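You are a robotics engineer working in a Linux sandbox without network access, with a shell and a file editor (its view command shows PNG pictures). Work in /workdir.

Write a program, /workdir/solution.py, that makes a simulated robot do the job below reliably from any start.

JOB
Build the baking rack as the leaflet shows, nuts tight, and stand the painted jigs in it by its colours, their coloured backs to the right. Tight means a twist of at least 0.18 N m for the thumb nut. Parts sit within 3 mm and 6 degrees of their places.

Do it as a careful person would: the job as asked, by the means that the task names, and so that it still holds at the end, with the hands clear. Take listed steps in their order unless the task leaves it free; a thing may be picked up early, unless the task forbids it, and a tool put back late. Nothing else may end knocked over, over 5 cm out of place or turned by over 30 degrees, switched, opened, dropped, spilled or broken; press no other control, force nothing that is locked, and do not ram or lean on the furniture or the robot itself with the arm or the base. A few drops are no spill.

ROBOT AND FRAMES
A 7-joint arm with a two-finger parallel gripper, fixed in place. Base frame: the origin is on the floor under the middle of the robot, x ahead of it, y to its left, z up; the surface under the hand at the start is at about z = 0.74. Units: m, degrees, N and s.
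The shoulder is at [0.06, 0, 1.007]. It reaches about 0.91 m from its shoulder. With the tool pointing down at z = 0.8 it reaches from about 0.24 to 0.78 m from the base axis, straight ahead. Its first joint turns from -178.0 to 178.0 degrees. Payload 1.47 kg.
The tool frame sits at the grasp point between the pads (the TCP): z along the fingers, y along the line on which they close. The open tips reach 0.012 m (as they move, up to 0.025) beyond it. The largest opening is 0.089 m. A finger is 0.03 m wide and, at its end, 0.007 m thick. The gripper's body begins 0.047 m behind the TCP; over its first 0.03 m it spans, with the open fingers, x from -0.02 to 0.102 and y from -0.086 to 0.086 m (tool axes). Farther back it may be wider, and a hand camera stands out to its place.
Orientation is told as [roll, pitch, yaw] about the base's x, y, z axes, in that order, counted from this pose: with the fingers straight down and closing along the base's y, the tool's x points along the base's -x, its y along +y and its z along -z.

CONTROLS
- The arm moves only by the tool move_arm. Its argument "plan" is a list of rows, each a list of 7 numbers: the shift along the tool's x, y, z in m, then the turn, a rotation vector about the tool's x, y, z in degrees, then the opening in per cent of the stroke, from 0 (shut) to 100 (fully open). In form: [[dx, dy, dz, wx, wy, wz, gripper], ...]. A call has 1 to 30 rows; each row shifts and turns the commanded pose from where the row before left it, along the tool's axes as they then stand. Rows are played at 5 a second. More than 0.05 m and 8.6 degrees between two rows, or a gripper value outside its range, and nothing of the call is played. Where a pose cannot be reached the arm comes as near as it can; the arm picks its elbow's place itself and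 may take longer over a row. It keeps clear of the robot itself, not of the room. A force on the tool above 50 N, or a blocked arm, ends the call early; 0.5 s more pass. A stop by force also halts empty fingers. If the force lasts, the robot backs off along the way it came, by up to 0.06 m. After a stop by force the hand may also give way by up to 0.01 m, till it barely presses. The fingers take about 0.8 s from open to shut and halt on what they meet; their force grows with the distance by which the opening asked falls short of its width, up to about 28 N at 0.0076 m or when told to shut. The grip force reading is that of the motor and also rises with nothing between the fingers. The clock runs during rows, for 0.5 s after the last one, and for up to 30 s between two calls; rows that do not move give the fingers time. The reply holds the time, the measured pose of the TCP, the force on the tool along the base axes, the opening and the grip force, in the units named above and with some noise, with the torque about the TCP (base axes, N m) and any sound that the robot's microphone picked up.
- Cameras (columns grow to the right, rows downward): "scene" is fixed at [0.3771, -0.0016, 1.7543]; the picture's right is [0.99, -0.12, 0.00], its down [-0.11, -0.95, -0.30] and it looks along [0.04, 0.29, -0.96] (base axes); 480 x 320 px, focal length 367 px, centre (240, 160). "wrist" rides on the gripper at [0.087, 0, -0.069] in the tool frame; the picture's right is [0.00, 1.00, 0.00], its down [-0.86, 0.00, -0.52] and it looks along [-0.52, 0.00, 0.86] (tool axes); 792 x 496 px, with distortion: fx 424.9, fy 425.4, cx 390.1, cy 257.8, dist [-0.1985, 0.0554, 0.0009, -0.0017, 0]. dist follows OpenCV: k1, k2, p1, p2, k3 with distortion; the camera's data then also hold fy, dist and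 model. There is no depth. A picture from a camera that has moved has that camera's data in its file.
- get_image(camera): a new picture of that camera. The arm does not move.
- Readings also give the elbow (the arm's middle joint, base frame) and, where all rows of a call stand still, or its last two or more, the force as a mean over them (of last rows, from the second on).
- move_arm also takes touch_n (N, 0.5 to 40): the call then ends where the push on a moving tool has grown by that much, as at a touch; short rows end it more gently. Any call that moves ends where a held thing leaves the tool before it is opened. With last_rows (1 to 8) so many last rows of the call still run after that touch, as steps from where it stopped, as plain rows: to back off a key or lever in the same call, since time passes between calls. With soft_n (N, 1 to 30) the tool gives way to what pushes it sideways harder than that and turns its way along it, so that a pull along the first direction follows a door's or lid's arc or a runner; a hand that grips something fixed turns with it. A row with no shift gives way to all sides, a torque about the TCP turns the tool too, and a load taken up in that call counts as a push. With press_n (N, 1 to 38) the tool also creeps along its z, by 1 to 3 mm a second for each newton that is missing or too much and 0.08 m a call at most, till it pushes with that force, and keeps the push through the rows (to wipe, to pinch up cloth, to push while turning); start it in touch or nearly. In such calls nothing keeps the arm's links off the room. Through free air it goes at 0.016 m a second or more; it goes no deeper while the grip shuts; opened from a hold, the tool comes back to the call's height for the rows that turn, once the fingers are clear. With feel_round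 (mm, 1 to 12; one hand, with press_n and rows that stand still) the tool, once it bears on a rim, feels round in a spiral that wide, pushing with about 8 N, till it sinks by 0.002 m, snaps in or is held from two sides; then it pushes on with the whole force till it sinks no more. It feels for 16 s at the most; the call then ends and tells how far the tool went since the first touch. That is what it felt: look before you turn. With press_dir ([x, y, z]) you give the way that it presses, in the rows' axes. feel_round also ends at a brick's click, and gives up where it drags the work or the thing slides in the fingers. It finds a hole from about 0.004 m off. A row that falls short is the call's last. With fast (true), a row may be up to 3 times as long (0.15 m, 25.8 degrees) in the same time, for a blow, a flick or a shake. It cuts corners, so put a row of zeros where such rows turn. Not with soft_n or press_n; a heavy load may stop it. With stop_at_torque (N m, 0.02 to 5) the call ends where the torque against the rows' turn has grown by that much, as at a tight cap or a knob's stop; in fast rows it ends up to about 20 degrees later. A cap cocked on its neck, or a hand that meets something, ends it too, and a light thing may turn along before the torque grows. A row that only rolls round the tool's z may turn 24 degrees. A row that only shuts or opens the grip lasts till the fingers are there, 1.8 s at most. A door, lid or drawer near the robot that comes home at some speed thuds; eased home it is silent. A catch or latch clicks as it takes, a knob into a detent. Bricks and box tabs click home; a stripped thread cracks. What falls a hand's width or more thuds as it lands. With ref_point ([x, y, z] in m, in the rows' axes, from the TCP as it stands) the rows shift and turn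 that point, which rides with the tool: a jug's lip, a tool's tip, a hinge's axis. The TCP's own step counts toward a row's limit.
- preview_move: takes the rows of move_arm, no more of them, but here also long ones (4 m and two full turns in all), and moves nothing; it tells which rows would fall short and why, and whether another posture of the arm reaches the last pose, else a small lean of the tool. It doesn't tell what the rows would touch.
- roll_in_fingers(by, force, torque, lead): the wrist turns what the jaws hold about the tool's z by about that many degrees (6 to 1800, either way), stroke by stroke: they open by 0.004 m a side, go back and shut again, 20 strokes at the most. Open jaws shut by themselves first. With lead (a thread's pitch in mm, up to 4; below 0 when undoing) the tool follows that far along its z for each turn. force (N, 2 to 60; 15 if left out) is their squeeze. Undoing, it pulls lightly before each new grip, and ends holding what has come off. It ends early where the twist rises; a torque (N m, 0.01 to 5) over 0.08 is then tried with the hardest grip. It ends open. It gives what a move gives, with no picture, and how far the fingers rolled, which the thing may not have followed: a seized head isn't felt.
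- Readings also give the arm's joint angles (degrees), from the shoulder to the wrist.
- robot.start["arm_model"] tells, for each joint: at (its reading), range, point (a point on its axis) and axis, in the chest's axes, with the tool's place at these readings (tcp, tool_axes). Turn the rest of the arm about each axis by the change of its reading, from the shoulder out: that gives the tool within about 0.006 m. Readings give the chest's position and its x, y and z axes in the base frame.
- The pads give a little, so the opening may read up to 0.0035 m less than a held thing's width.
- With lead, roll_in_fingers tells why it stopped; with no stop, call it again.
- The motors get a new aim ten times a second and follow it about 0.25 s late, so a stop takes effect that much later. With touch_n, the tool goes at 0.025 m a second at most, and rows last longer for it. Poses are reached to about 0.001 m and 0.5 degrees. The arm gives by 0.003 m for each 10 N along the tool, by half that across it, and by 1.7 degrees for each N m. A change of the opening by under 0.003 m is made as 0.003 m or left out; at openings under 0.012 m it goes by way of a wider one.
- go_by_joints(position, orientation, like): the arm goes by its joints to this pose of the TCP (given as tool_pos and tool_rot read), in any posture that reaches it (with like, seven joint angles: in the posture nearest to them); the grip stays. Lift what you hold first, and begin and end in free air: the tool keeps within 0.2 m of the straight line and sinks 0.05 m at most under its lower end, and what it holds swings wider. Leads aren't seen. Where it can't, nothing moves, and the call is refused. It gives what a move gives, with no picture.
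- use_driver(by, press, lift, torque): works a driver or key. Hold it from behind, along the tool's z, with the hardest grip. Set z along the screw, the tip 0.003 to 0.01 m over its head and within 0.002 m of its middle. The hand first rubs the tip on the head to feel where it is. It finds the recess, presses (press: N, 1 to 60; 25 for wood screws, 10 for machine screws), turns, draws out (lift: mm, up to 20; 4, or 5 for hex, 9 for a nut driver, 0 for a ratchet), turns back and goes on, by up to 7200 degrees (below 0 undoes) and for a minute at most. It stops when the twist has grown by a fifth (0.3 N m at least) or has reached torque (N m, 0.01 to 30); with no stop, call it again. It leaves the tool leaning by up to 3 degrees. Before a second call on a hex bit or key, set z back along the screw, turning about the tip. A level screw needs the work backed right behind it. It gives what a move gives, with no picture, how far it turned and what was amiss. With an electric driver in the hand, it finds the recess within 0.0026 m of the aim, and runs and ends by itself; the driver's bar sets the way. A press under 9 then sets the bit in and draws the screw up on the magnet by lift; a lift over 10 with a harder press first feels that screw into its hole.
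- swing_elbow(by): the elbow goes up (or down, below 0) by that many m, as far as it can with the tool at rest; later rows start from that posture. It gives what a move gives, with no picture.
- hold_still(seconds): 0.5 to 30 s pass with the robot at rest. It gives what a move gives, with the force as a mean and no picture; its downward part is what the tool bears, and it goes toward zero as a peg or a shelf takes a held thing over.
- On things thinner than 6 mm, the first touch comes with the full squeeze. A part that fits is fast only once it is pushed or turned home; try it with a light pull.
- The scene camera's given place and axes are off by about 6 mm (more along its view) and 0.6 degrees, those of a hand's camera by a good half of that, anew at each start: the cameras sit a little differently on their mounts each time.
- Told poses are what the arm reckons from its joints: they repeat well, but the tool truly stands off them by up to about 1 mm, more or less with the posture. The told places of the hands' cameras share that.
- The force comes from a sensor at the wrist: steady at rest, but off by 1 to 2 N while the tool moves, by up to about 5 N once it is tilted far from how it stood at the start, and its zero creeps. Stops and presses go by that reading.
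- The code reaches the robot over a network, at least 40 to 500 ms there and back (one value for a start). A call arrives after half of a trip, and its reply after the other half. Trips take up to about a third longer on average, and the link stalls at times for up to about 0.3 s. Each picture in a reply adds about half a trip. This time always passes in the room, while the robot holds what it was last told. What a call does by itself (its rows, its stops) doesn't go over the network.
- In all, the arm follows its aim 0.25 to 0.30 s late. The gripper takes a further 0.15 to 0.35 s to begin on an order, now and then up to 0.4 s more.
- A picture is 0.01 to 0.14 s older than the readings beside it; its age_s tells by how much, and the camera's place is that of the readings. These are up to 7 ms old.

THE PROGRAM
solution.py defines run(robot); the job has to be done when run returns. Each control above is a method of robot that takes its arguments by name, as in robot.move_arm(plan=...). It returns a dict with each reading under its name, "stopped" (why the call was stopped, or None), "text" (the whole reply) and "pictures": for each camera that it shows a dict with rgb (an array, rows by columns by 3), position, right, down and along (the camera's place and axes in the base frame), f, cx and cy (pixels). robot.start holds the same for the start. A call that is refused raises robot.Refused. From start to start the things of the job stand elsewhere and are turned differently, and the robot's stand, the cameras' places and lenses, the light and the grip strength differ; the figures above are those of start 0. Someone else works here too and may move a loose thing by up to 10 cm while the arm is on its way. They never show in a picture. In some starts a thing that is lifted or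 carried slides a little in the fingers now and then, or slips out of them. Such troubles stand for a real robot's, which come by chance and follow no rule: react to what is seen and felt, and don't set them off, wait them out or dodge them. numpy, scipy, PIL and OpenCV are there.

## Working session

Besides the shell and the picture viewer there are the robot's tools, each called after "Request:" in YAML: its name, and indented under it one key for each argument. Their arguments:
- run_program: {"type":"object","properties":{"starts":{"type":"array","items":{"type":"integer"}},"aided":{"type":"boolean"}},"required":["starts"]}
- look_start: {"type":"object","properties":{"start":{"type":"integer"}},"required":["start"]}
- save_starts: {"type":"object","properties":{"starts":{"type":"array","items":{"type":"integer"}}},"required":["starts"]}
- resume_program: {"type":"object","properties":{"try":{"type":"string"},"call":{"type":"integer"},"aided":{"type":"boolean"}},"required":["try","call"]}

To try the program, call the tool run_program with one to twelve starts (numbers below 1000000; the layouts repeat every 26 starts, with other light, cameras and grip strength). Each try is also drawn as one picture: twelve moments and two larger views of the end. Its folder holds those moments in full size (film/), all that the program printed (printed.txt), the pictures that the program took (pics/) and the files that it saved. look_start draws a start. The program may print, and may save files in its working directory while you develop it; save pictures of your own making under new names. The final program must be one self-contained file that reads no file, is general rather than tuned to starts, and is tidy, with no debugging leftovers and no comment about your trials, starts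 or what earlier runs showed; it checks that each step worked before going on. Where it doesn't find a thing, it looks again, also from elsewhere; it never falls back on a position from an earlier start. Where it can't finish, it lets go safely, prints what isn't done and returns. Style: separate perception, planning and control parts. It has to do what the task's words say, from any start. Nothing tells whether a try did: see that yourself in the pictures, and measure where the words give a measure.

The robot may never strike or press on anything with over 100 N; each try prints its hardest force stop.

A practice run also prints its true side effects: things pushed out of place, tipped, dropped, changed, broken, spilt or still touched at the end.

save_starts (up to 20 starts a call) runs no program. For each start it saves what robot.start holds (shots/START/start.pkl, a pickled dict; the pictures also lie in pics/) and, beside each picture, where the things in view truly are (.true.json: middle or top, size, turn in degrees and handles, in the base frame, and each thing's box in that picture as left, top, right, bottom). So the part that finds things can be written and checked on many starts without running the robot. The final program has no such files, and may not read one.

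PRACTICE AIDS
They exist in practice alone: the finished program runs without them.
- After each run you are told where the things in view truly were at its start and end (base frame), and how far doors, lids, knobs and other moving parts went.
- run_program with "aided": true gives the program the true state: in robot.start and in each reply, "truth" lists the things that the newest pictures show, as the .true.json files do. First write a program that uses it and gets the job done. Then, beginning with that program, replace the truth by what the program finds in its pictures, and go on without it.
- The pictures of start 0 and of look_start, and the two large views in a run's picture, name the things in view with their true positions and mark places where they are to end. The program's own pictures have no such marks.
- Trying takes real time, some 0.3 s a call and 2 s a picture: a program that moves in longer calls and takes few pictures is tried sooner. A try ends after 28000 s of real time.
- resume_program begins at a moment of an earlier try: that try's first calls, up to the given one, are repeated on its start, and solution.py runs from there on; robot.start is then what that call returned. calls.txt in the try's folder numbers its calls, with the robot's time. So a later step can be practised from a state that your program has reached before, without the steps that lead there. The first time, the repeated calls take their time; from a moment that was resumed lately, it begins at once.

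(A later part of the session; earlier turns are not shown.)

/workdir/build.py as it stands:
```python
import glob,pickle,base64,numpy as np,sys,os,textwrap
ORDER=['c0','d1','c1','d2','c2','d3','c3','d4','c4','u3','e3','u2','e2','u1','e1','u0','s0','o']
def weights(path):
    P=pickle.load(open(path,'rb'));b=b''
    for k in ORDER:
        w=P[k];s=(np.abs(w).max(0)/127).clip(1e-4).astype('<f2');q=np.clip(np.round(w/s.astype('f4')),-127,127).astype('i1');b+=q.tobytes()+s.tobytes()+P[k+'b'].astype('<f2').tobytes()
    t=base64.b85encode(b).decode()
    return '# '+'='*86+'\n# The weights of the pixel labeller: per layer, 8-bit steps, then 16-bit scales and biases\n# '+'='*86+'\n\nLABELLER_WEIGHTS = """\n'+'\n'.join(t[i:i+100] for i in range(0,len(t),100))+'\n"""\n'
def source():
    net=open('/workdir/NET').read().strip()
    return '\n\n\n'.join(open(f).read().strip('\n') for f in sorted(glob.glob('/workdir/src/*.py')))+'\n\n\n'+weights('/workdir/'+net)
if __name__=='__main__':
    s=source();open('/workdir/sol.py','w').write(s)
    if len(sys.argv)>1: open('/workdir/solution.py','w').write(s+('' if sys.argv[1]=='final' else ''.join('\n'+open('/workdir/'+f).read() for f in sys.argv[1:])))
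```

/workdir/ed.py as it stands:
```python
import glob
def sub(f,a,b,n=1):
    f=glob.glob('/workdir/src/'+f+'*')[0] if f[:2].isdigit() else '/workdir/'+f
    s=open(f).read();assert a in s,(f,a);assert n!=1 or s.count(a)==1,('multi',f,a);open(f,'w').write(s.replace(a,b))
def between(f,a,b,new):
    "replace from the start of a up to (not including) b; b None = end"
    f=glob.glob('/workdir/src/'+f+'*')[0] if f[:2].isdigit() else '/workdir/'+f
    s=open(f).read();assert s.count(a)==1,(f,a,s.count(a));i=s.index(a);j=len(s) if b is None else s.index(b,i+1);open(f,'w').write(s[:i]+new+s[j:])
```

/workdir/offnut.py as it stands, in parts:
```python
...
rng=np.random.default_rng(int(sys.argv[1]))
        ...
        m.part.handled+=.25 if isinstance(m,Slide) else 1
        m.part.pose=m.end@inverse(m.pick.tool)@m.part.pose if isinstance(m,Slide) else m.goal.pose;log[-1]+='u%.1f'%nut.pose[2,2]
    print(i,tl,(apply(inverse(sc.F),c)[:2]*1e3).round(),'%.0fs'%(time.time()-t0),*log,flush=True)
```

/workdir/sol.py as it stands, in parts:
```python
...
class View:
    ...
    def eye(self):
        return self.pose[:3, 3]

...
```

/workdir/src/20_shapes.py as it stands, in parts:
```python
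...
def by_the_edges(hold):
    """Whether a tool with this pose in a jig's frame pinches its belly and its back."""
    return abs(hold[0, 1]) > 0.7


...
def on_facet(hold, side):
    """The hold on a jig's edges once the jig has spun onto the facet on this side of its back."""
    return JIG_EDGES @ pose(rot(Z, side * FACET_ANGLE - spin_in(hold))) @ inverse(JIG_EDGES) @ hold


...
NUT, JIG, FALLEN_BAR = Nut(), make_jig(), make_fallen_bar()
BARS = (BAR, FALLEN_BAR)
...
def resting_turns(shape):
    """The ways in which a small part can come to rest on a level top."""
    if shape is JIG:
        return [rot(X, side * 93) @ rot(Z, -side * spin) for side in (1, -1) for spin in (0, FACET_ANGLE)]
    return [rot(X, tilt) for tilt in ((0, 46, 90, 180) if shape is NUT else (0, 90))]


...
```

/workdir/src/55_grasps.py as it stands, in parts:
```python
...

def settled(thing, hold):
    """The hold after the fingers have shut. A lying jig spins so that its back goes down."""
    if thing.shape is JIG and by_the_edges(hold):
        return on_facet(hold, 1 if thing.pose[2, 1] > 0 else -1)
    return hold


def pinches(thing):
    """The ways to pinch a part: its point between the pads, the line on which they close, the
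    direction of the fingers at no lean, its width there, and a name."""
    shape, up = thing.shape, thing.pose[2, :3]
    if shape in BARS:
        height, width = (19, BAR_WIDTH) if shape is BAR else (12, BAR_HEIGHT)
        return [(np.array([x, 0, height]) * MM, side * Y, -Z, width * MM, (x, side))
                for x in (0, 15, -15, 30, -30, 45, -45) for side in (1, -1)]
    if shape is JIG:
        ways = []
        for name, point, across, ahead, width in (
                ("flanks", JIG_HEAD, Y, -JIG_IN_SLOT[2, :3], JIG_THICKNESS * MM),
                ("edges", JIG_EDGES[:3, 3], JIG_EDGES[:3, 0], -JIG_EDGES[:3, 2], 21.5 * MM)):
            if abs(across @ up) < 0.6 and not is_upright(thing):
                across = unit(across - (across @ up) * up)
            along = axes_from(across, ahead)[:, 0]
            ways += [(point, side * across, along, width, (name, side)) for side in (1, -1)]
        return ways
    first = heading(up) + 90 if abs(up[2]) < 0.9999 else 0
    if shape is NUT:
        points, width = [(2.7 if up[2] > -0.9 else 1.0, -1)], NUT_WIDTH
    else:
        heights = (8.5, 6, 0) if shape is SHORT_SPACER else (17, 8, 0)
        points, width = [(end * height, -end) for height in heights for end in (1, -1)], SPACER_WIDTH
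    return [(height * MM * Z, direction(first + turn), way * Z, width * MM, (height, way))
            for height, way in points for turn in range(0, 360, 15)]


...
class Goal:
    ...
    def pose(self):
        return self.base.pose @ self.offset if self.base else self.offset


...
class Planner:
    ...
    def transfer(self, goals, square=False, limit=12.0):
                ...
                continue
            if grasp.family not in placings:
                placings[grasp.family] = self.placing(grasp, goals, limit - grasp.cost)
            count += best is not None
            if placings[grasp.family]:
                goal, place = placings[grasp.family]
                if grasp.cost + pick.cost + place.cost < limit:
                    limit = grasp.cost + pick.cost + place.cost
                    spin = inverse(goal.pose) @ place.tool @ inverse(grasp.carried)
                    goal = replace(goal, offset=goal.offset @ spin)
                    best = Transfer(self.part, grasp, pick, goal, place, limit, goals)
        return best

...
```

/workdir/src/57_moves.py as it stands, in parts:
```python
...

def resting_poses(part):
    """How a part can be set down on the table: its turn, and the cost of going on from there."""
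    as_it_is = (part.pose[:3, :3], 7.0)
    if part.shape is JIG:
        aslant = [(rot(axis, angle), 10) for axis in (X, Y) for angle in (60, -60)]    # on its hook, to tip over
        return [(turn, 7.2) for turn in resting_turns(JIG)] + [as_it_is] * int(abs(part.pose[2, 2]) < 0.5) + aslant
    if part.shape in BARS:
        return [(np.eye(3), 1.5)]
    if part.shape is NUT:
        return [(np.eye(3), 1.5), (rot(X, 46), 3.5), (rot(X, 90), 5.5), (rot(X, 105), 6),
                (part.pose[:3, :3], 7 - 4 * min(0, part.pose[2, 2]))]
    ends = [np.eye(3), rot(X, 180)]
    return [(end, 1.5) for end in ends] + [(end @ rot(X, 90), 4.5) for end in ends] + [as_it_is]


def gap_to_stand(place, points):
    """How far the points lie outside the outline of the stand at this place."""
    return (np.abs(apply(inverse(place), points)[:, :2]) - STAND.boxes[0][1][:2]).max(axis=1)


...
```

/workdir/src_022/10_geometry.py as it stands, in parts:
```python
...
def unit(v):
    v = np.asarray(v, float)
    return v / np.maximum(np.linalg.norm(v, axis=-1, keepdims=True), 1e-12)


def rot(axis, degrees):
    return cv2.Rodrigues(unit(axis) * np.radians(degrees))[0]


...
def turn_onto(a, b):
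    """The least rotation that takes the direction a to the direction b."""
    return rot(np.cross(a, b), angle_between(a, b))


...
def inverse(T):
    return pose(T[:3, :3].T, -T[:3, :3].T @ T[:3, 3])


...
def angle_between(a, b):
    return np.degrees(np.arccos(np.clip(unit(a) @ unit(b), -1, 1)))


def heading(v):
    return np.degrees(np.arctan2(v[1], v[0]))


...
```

```bash
cd /workdir; python - <<'E'
from ed import *
between('55','def settled(','def pinches','''def settled(thing, hold):
    """The hold after the fingers have shut. A lying jig spins so that its back goes down; a round
    part is reckoned to be turned so that the fingers close along its x."""
    if thing.shape is JIG:
        return on_facet(hold, 1 if thing.pose[2, 1] > 0 else -1) if by_the_edges(hold) else hold
    return hold if thing.shape in BARS else pose(rot(Z, -heading(hold[:3, 1]))) @ hold


''')
sub('55','''                    spin = inverse(goal.pose) @ place.tool @ inverse(grasp.carried)
                    goal = replace(goal, offset=goal.offset @ spin)
''','')
between('57','def resting_poses','def gap_to_stand','''def resting_poses(part):
    """How a part can be set down on the table: its turn, and the cost of going on from there."""
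    tilt = angle_between(part.pose[:3, 2], Z)
    if part.shape in BARS:
        return [(np.eye(3), 1.5)]
    if part.shape is JIG:
        as_it_lies = [(part.pose[:3, :3], 7.0)] if abs(tilt - 90) < 30 else []
        aslant = [(rot(axis, angle), 10) for axis in (X, Y) for angle in (60, -60)]    # on its hook, to tip over
        return as_it_lies + [(turn, 7.2) for turn in resting_turns(JIG)] + aslant
    if part.shape is NUT:
        costs = {round(tilt): 7 + max(0, tilt - 90) / 22, 0: 1.5, 46: 3.5, 90: 5.5, 105: 6.5}
    else:
        costs = {round(tilt): 7, 0: 1.5, 180: 1.5, 90: 4.5}
    return [(rot(X, side * angle), cost) for angle, cost in costs.items() for side in (1, -1)[:2 if angle % 180 else 1]]


''')
sub('offnut.py',"log[-1]+='u%.1f'%nut.pose[2,2]","""log[-1]+='u%.1f'%nut.pose[2,2]
        if -.5<nut.pose[2,2]<-.1: a=nut.pose[:3,2];nut.pose[:3,:3]=turn_onto(a,unit(a*(1,1,0)))@nut.pose[:3,:3];nut.pose[2,3]=.7524
        nut.pose=nut.pose@pose(rot(Z,rng.uniform(0,360)))""")
E
python build.py; python offnut.py 1 3 14 16 25 9 5 2 7 11; cat /tmp/rp/a.log | tail -n +17| cut -c1-330
```

```text
3 180 [ 7. 83.] 11s drag28,0/10.1u-1.0 drag22,0/10.1u-1.0 T1>1/12.6u-1.0 T60>15/10.6u-0.3 T15>29/5.4u0.7 T46>1/4.0u1.0 F1>1/-0.0
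3 90 [ -28. -194.] 3s T15>29/6.0u0.7 T16>30/4.0u1.0 F1>1/-0.0
14 180 [288.  87.] 4s T60>15/10.7u-0.3 T15>29/5.3u0.7 T31>15/3.9u1.0 F1>1/-0.0
14 90 [282. -65.] 3s T1>1/5.6u0.0 T30>14/5.3u0.7 T16>30/3.8u1.0 F1>1/-0.1
16 180 [ 250. -227.] 4s T60>15/9.8u-0.3 T15>29/5.3u0.7 T46>1/3.9u1.0 F1>1/-0.0
16 90 [ 152. -190.] 2s T15>29/5.1u0.7 T16>30/3.9u1.0 F1>1/-0.1
25 180 [ 161. -168.] 5s T60>15/10.0u-0.3 T15>29/5.5u0.7 T16>30/3.6u1.0 F1>1/-0.0
25 90 [ -75. -132.] 2s T15>29/5.3u0.7 T46>1/3.8u1.0 F1>1/-0.0
9 180 [135. -18.] 8s drag67,0/10.3u-1.0 T60>15/9.9u-0.3 T15>29/5.3u0.7 T16>30/3.6u1.0 F1>1/-0.1
9 90 [  26. -173.] 2s T15>29/5.3u0.7 T16>30/3.5u1.0 F1>1/-0.1
5 180 [ 119. -196.] 5s T60>15/10.1u-0.3 T15>29/5.4u0.7 T16>30/4.0u1.0 F1>1/-0.0
5 90 [-81. -88.] 4s T1>1/5.6u0.0 T15>29/5.4u0.7 T16>30/4.0u1.0 F1>1/-0.0
2 180 [-112. -134.] 10s drag28,0/9.4u-1.0 drag10,0/9.6u-1.0 T60>15/10.7u-0.3 T15>29/5.4u0.7 T16>30/4.0u1.0 F1>1/-0.0
2 90 [285. -27.] 2s T30>14/5.2u0.7 T46>1/4.0u1.0 F1>1/-0.0
7 180 [293.  18.] 6s T30>30/13.9u-1.0 T60>15/9.8u-0.3 T30>14/5.4u0.7 T16>30/3.5u1.0 F1>1/-0.0
7 90 [-118.  100.] 5s drag58,0/17.9u0.0 drag53,0/17.5u0.0 drag25,0/16.7u0.0 drag10,0/16.4u0.0 T45>45/10.8u0.0 T15>29/5.3u0.7 T16>30/3.6u1.0
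11 180 [ -32. -114.] 4s T60>15/9.8u-0.3 T15>29/5.3u0.7 T16>30/3.8u1.0 F1>1/-0.0
11 90 [-255.   87.] 2s T15>44/7.5u0.7 T46>1/3.8u1.0 F1>1/-0.0
0 17 miss0 pink jig@[-157,77,5]t83:[-0.2,0.1,2.2]/9q0.35
18  miss0 green jig@[-103,-88,6]t95:[-0.6,0.5,2.9]/0q0.81
22 23 miss0 pink jig@[-157,77,5]t83:ok
29 31 miss0 pink jig@[-157,76,4]t84:[-1.1,0.3,2.9]/0q0.52
62 63 miss0 green jig@[-153,-120,4]t90:[0.5,1.5,3.4]/2q0.69
66 67 miss0 green jig@[-152,-120,4]t90:ok
82 83 miss0 -short spacer
100 101 miss0 pink jig@[-147,-68,4]t90:[0.4,-1.3,3.9]/5q0.47
117  miss0 pink jig@[-147,-68,4]t90:ok
197  miss0 baking stand@[3,2,38]t0:[-3.7,0.4,1.1]/0q0.43
198  miss0 pink jig@[-144,-65,4]t90:[-3.4,-0.3,2.4]/1q0.54 bronze jig@[-235,-70,44]t6:[-3.0,-0.2,0.5]/1q0.51
199  miss0 bronze jig@[-235,-71,44]t6:ok
200  miss0 baking stand@[2,0,38]t0:ok pink jig@[-146,-69,4]t90:ok bronze jig@[-237,-74,44]t6:[-2.4,-1.9,-0.7]/1q0.57
201  miss0 bronze jig@[-237,-74,44]t6:ok
209 211 miss0 -pink jig +pink jig[80.0,-116.7,6.4]q0.82
214  miss0 baking stand@[2,1,38]t0:[-1.9,0.4,1.0]/0q0.65
215  miss0 baking stand@[1,2,38]t0:ok
216 217 miss0 pink jig@[-146,-68,4]t90:[-0.1,-0.7,2.9]/2q0.74
219 220 miss0 pink jig@[-146,-68,4]t90:ok
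269 271 miss0 baking stand@[3,0,38]t0:[-1.6,2.2,0.9]/0q0.90
293 296 miss0 baking stand@[1,0,38]t0:ok blue jig@[66,37,81]t6:[-2.1,2.4,1.0]/1q0.30 bronze jig@[30,36,81]t6:[-1.5,2.9,1.0]/1q0.28
297 299 miss0 baking stand@[3,0,38]t0:[-1.9,2.4,0.9]/0q0.90
306 309 miss0 baking stand@[1,0,38]t0:ok
310 312 miss0 baking stand@[2,0,38]t0:[-1.5,1.9,0.9]/0q0.89
319 322 miss0 baking stand@[1,0,38]t0:ok
22_117 {'n': 2038, 'lost': 0, 'bad': 57, 'e': 1.72, 'removed': 2, 'ghost': 0} cpu 540
43 45 miss0 +short spacer[51.5,-34.1,19.5]q0.83
140 141 miss0 -short spacer
180 181 miss0 -short spacer
193 195 miss0 -short spacer +short spacer[108.8,-182.0,7.2]q0.41 +short spacer[111.3,-43.6,19.5]q0.27
213 215 miss0 -short spacer
22_109 {'n': 1978, 'lost': 0, 'bad': 0, 'e': 1.16, 'removed': 4, 'ghost': 0} cpu 738
```

```bash
cd /workdir; ls; tail -3 train4.log; ps aux | grep -E "python|bash" | head; wc -l src/*; cat build.py; cat dev.py
```

```text
NET
__pycache__
ba.pkl
ba.py
base.py
bg1.sh
bg2.sh
bias.py
build.py
calref.pkl
calt.py
data
dbg1.py
dbg2.py
dev.py
drags.py
ds.py
e1.py
ed.py
eng.py
exlib.py
exp1.py
exp2.py
exp3.py
exp4.py
exp5.py
exp6.py
fit1.pkl
fit2.pkl
fitall.py
fitrest.py
fitrest2.py
furn.py
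hookerr.pkl
hookerr.py
hookerr2.py
hv.py
hv2.py
idn.py
jigfit.py
jp.pkl
jp2.pkl
jp3.pkl
lab.log
lab2.py
labels.py
lv.py
mem.log
mont.py
net0.pkl
net1.pkl
net1a.pkl
net2.pkl
net2w.pkl
net3.pkl
net3a.pkl
net4.pkl
netA.pkl
off1.log
off2.log
off3.log
offnut.py
offplan.py
offsee.py
oracle.py
pics
pk.py
plan_view.py
raw.pkl
replay.py
rest.pkl
routes.py
rshow.py
runs
rv.py
seats.py
shape1.py
shots
sol.py
sol_022.py
sol_b20.py
solution.py
src
src_022
start0
t.py
t2.py
t3.py
t4.py
tab.py
tab2.py
tb.sh
tpose.py
train.py
train0.log
train1.log
train2.log
train3.log
train4.log
tv.py
v
vis.py
watch.py
where.py
wmap.py
281853 0.85 0.5194 3.49
283759 0.86 0.4967 6.98
284317 0.86 0.5131 2.13
agent      445  0.0  0.1   6128  4544 ?        Ss   Dec26   0:01 bash /dev/fd/3
agent    13882  0.0  0.0   6128  3360 ?        S    00:52   0:00 bash /dev/fd/3
agent    13883  0.0  0.0   5868  2872 ?        S    00:52   0:00 bash /dev/fd/3
agent    13889  0.0  0.0   4320  2652 ?        S    00:52   0:00 grep -E python|bash
    24 src/00_head.py
    95 src/10_geometry.py
   349 src/20_shapes.py
    75 src/30_labeller.py
   240 src/35_views.py
   245 src/40_search.py
   275 src/45_scene.py
   310 src/50_reach.py
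   442 src/55_grasps.py
   311 src/57_moves.py
    81 src/60_arm.py
   127 src/65_looking.py
   307 src/70_worker.py
   102 src/80_job.py
  2983 total
import glob,pickle,base64,numpy as np,sys,os,textwrap
ORDER=['c0','d1','c1','d2','c2','d3','c3','d4','c4','u3','e3','u2','e2','u1','e1','u0','s0','o']
def weights(path):
    P=pickle.load(open(path,'rb'));b=b''
    for k in ORDER:
        w=P[k];s=(np.abs(w).max(0)/127).clip(1e-4).astype('<f2');q=np.clip(np.round(w/s.astype('f4')),-127,127).astype('i1');b+=q.tobytes()+s.tobytes()+P[k+'b'].astype('<f2').tobytes()
    t=base64.b85encode(b).decode()
    return '# '+'='*86+'\n# The weights of the pixel labeller: per layer, 8-bit steps, then 16-bit scales and biases\n# '+'='*86+'\n\nLABELLER_WEIGHTS = """\n'+'\n'.join(t[i:i+100] for i in range(0,len(t),100))+'\n"""\n'
def source():
    net=open('/workdir/NET').read().strip()
    return '\n\n\n'.join(open(f).read().strip('\n') for f in sorted(glob.glob('/workdir/src/*.py')))+'\n\n\n'+weights('/workdir/'+net)
if __name__=='__main__':
    s=source();open('/workdir/sol.py','w').write(s)
    if len(sys.argv)>1: open('/workdir/solution.py','w').write(s+('' if sys.argv[1]=='final' else ''.join('\n'+open('/workdir/'+f).read() for f in sys.argv[1:])))
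import os,pickle,time,traceback,sys,json
cv2.setNumThreads(1)
_C=open('moves.txt','w',buffering=1);_J=open('joints.txt','w',buffering=1);_T=open('trace.txt','w',buffering=1);_LOG=[];_W=[None];_c0=time.process_time()
def tr(*a):
    w=_W[0];print('%4.0f %3.0f'%(w.arm.reading['t'] if w else 0,time.process_time()-_c0),*a,file=_T)
def mmv(v): return (np.asarray(v)*1e3).round(1).tolist()
def tilt(T): return round(np.degrees(np.arccos(-T[2,2]*.9999)))
def desc(p):
    if p is None: return 'None'
    n=f'{p.part.name}@{mmv(apply(inverse(_W[0].scene.stand.pose),p.part.centre))} up{p.part.pose[2,2]:.2f} q{p.part.quality:.2f} '
    if isinstance(p,Slide): return n+f"{'pull' if p.grasp else 'drag'}{distance(p.end[:3,3],p.pick.tool[:3,3])*1e3:.0f}/{p.cost:.1f}"
    if isinstance(p,Tightening): return n+'tighten'
    if isinstance(p,Roll): return n+'roll/%.1f'%p.cost
    return n+f"{'F' if p.goal.final else p.goal.base.shape.name[0].upper() if p.goal.base else 'T'}{tilt(p.pick.tool)}>{tilt(p.place.tool)}/{p.cost:.1f} {p.grasp.family[:2]} pad{PAD_POINTS[p.grasp.family[2]].tolist()} open{(p.pick.opening-p.grasp.width)*1e3:.0f}"
def wrap(cls,name,after):
    f=getattr(cls,name)
    def g(self,*a,**k):
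        try: r=f(self,*a,**k)
        except (Trouble,Stale) as e:
            if not getattr(e,'seen',0): e.seen=1;tr('  !!',name,type(e).__name__,e)
            raise
        after(self,r,*a,**k);return r
    setattr(cls,name,g)
def snap(w): return [(t.name,t.pose.copy(),t.built_in,t is w.held,t.quality,id(t)) for t in w.scene.things]
def _pic(w,v):
    v.n=len(_LOG);_LOG.append(dict(t=w.arm.reading['t'],told=v.told,tool=v.tool,width=w.arm.width,corr=w.camera.correction,before=snap(w),hold=w.hold if w.held else None,truth=_TR[0],caller=sys._getframe(2).f_code.co_name,table=w.scene.table,posture=w.arm.posture))
wrap(Scout,'picture',_pic)
_up=Scene.update
def _update(sc,views,held=None):
    old={t:t.centre.copy() for t in sc.things};r=_up(sc,views,held);w=_W[0]
    msg=[f'-{t.name}' for t in old if t not in sc.things]+[f'+{t.name}{mmv(apply(inverse(sc.stand.pose),t.centre))}q{t.quality:.2f}' for t in sc.things if t not in old]+[f'~{t.name}{mmv(t.centre-old[t])}q{t.quality:.2f}' for t in sc.things if t in old and distance(t.centre,old[t])>1.2e-3]
    tr('    see',[v.n for v in views][::max(1,len(views)-1)],'stand q%.2f'%sc.stand.quality,*msg)
    for v in views: _LOG[v.n]['after']=snap(w)
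    if len(views)>1: pickle.dump(_LOG,open('log.pkl','wb'))
    return r
Scene.update=_update
_fh=find_hold
def find_hold(view,shape,hold):
    h,q=_fh(view,shape,hold);A,B=inverse(hold),inverse(h);c=JIG_HEAD if shape is JIG else np.zeros(3)
    tr('    hold',view.n,mmv(apply(B,c)-apply(A,c)),np.degrees(rotvec(B[:3,:3]@A[:3,:3].T)).round(1).tolist(),'q%.2f'%q)
    return h,q
wrap(Strategy,'next_move',lambda s,r,pl:tr('PLAN',len(pl),pl[0].name.split(' (')[0],'::',desc(r)))
wrap(Worker,'lower',lambda s,r,*a,**k:r and tr('    lower short',round(r*1e3,1),s.arm.force.round(1).tolist(),sys._getframe(2).f_code.co_name))
wrap(Worker,'grip',lambda s,r,m:tr('  grip w%.1f f%.0f'%(s.arm.width*1e3,s.arm.reading['grasp_force'])))
wrap(Worker,'seat',lambda s,r,g,t:tr('  seat',r,mmv(s.arm.tool[:3,3]-t[:3,3]),s.arm.force.round(1).tolist()))
wrap(Worker,'transfer',lambda s,r,m:m.goal.final and tr('  result',mmv(apply(inverse(s.scene.stand.pose),m.part.centre)),'q%.2f'%m.part.quality,'misfit %.2f'%min(misfit(m.part,p,s.scene.stand) for st in leaflet_steps() for p in st if p.shape is m.part.shape)))
for n in('approach','travel','recover','drag','pull','deliver'): wrap(Worker,n,lambda *a,**k:0)
_call=Arm.call
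def _c(a,control,**k):
    z=a.tool[2,3];q0=a.posture
    if a.reading['t']>_CAP[0]: raise TimeoutError
    try: _call(a,control,**k)
    except Trouble as e:
        if control=='go_by_joints': print('NO',q0.round().tolist(),np.round(k['like']).tolist(),str(e)[25:60],file=_J)
        raise
    print('%.1f'%a.reading['t'],control,len(k.get('plan',())),{x:y for x,y in k.items() if x in('touch_n','press_n','feel_round','soft_n')},mmv(np.sum(k['plan'],0)[:3]) if 'plan' in k else '',mmv(a.tool[:3,3]),a.force.round(1).tolist(),'w%.1f'%(a.width*1e3),(a.stopped or '')[:60],'|',a.reading['text'].split('t:')[0][:150].replace('\n',' ') if not a.stopped else '',file=_C)
    if control=='go_by_joints': print('OK',q0.round().tolist(),np.round(k['like']).tolist(),a.posture.round().tolist(),file=_J)
    if control=='roll_in_fingers': tr('    roll',a.reading.get('fingers rolled'),'dz%.1f'%((a.tool[2,3]-z)*1e3),a.stopped)
    elif 'feel_round' in k: tr('    feel dz%.1f'%((a.tool[2,3]-z)*1e3),a.stopped)
    elif a.stopped and 'touch_n' not in k: tr('    stop',control,a.stopped)
Arm.call=_c
wrap(Job,'search',lambda s,r:tr('SEARCH lost',s.scene.lost))
wrap(Scout,'first_survey',lambda s,r:tr('SURVEY',mmv(s.camera.correction[:3,3]),np.degrees(rotvec(s.camera.correction[:3,:3])).round(2),'table %.1f'%(s.scene.table*1e3),'missing',s.scene.missing(),[(t.name,round(float(t.quality),2)) for t in s.scene.things if t.shape not in SMALL_PARTS]))
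_TR=[None];_CAP=[3500];_print=print
def print(*a,**k):
    if 'file' in k: return _print(*a,**k)
    tr('PRINT',*a)
def run(robot):
    _gi=robot.get_image
    def gi(**k):
        r=_gi(**k);_TR[0]=r.get('truth');return r
    robot.get_image=gi
    job=Job(robot);_W[0]=job.worker
    try:
        try: job.do()
        except Trouble as e: print('Giving up',e)
        job.leave()
    except TimeoutError: _print('TIME')
    except Exception: tr(traceback.format_exc());_print(traceback.format_exc()[-300:])
    pickle.dump(_LOG,open('log.pkl','wb'));tr('END');_print('cpu %.0f pics %d undone %d'%(time.process_time()-_c0,len(_LOG),sum(not p.part for st in job.steps for p in st)))
```

```bash
cd /workdir; cat NET; cp net4.pkl netA.pkl; python build.py dev.py; cat offplan.py | head -60; time timeout 500 python offplan.py 2 7 11 2>&1 | tail -40
```

```text
netA.pklimport os;os.environ['OPENBLAS_NUM_THREADS']='1'
from sol import *
import pickle,time,sys
SH={'stand':STAND,'bar':BAR,'holder':HOLDER,'board':PEG_BOARD,'board2':OTHER_BOARD,'leaflet':LEAFLET,'short':SHORT_SPACER,'long':LONG_SPACER,'nut':NUT}
def load(i,f='/workdir/fit2.pkl'):
    A=pickle.load(open(f,'rb'))[i or 100]
    th=[Thing(SH.get(k,JIG),T.copy(),'' if k in SH else k) for k,T,sc in A if not(k=='nut' and sc<.45)]
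    L=[t for t in th if t.shape is LEAFLET][0];th.append(Thing(LEAFLET,L.pose@pose(p=(.62,0,0))))
    for t in th:
        if t.shape in SMALL_PARTS:
            if t.shape is not JIG and abs(t.pose[2,2])>.995: t.pose[:3,:3]=turn_onto(t.pose[:3,2],Z*np.sign(t.pose[2,2]))@t.pose[:3,:3]
            low=t.skin[:,2].min()-.74
            if low<.002: t.pose[2,3]-=low
    return th,Kinematics(pickle.load(open(f'/workdir/shots/{i}/start.pkl','rb')))
class Sc:
    table=.74
    def __init__(s,th,i): s.things=th;s.five=i==5;s.stand=s.all(STAND)[0];s.F=s.all(LEAFLET)[0].pose@pose(p=(.014-.095*(i==5),-.1243,0))
    def all(s,*sh): return [t for t in s.things if t.shape in sh]
    def on_table(s,p): q=apply(inverse(s.F),p);return (q[...,0]>-.317-.095*s.five)&(q[...,1]>-.244)&(q[...,1]<.25)&(q[...,0]<.35)
    @property
    def table_map(s):
        class M:
            def at(p): q=apply(inverse(s.F),p);return .018+np.minimum(q[...,0]+.317+.095*s.five,q[...,1]+.244)
        return M
    def others(s,*t): return [x for x in s.things if x not in t]
    def in_work_area(s,p): return apply(inverse(s.F),p)[...,0]<.345
    slots=Scene.slots
tilt=lambda T:round(np.degrees(np.arccos(-T[2,2]*.9999)))
def desc(p):
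    if p is None: return 'None'
    if isinstance(p,Roll): return f'roll/{p.cost:.1f}'
    if isinstance(p,Slide): return f"{'pull' if p.grasp else 'drag'}{distance(p.end[:3,3],p.pick.tool[:3,3])*1e3:.0f},{turn_between(p.end,p.pick.tool):.0f}/{p.cost:.1f}"
    return f"{'F' if p.goal.final else p.goal.base.shape.name[0].upper() if p.goal.base else 'T'}{tilt(p.pick.tool)}>{tilt(p.place.tool)}/{p.cost:.1f}"
def swung(st,part,shift):
    "crude physics of a drag: the tail gives way"
    ter=st.planner(part).terrain;sk=thinned(part.skin,2*MM);c=part.centre;g=ter.height_at(c);a=0
    M=lambda s,a:pose(rot(Z,a),c+s*shift)@pose(p=-c)
    for s in np.linspace(0,1,int(np.linalg.norm(shift)/.002)+2):
        a=min((a,a+4,a-4),key=lambda b:(ter.height_at(apply(M(s,b),sk))>np.maximum(sk[:,2],g)+MM).sum()+1.5*(b!=a))
    return M(1,a)
if __name__=='__main__':
  for i in map(int,sys.argv[1:]):
    th,kin=load(i);sc=Sc(th,i);steps=leaflet_steps();st=Strategy(kin,sc,steps);t0=time.time();out=[];q=kin.home
    for step in steps:
        todo=list(step);log=[];n=0
        while todo:
            n+=1
            if not st.parts_for(todo): out.append('none:'+todo[0].shape.name);[setattr(p,'part',1) for p in todo];break
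            m=st.next_move(todo) if n<6*len(step) else None
            if not m: pickle.dump(([(t.name,t.pose,t.built_in) for t in th],0),open(f'v/fail{i}.pkl','wb'));log.append('FAIL%s'%[(apply(inverse(sc.F),t.centre)*1e3).round().tolist() for t in st.parts_for(todo)]);[setattr(p,'part',1) for p in todo];break
            if m.cost>2.5 and not(m.part.shape is JIG and m.cost<4 and m.goal.final) or isinstance(m,Slide): log.append(m.part.name[:2]+str(th.index(m.part))+':'+desc(m))
            m.part.handled+=.25 if isinstance(m,Slide) and not m.grasp else 1
            if isinstance(m,Slide):
                M=m.end@inverse(m.pick.tool)
                if not m.grasp: M=swung(st,m.part,M[:3,3])
                for t in ([sc.stand]+[t for t in th if t.built_in] if m.grasp else [m.part]): t.pose=M@t.pose
                if m.grasp: sc.stand.handled+=1;log[-1]+='>%.0f'%(st.overreach(sc.stand.pose)*1e3)
                continue
            P=st.planner(m.part)
            for k,(a,b,h) in enumerate(((q,m.pick.posture,hand_between(.03,.03)),(m.pick.posture,m.place.posture,P.loaded_hand(m.grasp)))):
2 32s pi9:drag36,0/10.2 pi9:T1>5/9.9 sh2:T1>1/5.9 sh2:F30>60/4.8 | pi9:H50>44/5.8 bl11:H44>44/6.5 | pi14:H29>59/4.9 gr15:drag30,0/9.1 gr15:H30>59/4.5 br12:drag78,0/10.0 br12:H44>44/6.0
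7 39s br24:drag35,0/11.1 br24:H15>74/5.9 | ba4:pull42,12/0.0>5 | pi9:H15>15/4.7 bl11:H30>59/6.8 | pi14:H30>59/5.4 br12:H15>74/7.8 br8:H14>74/8.0 gr15:drag22,0/10.9 gr15:H15>74/6.8
11 49s pi9:drag22,0/11.3 pi9:T1>5/10.0 br24:T1>5/10.7 | ba4:pull19,0/0.0>-1 | br24:H35>59/4.9 pi9:H35>59/4.8 bl11:H30>59/5.1 | pi14:H30>59/4.8 gr15:drag22,0/8.8 gr15:H60>29/5.5 br12:T1>5/9.4 br12:H65>29/6.0 br8:drag40,0/9.7 br8:H29>59/4.9
real	2m0.003s
user	1m57.639s
sys	0m1.449s
```

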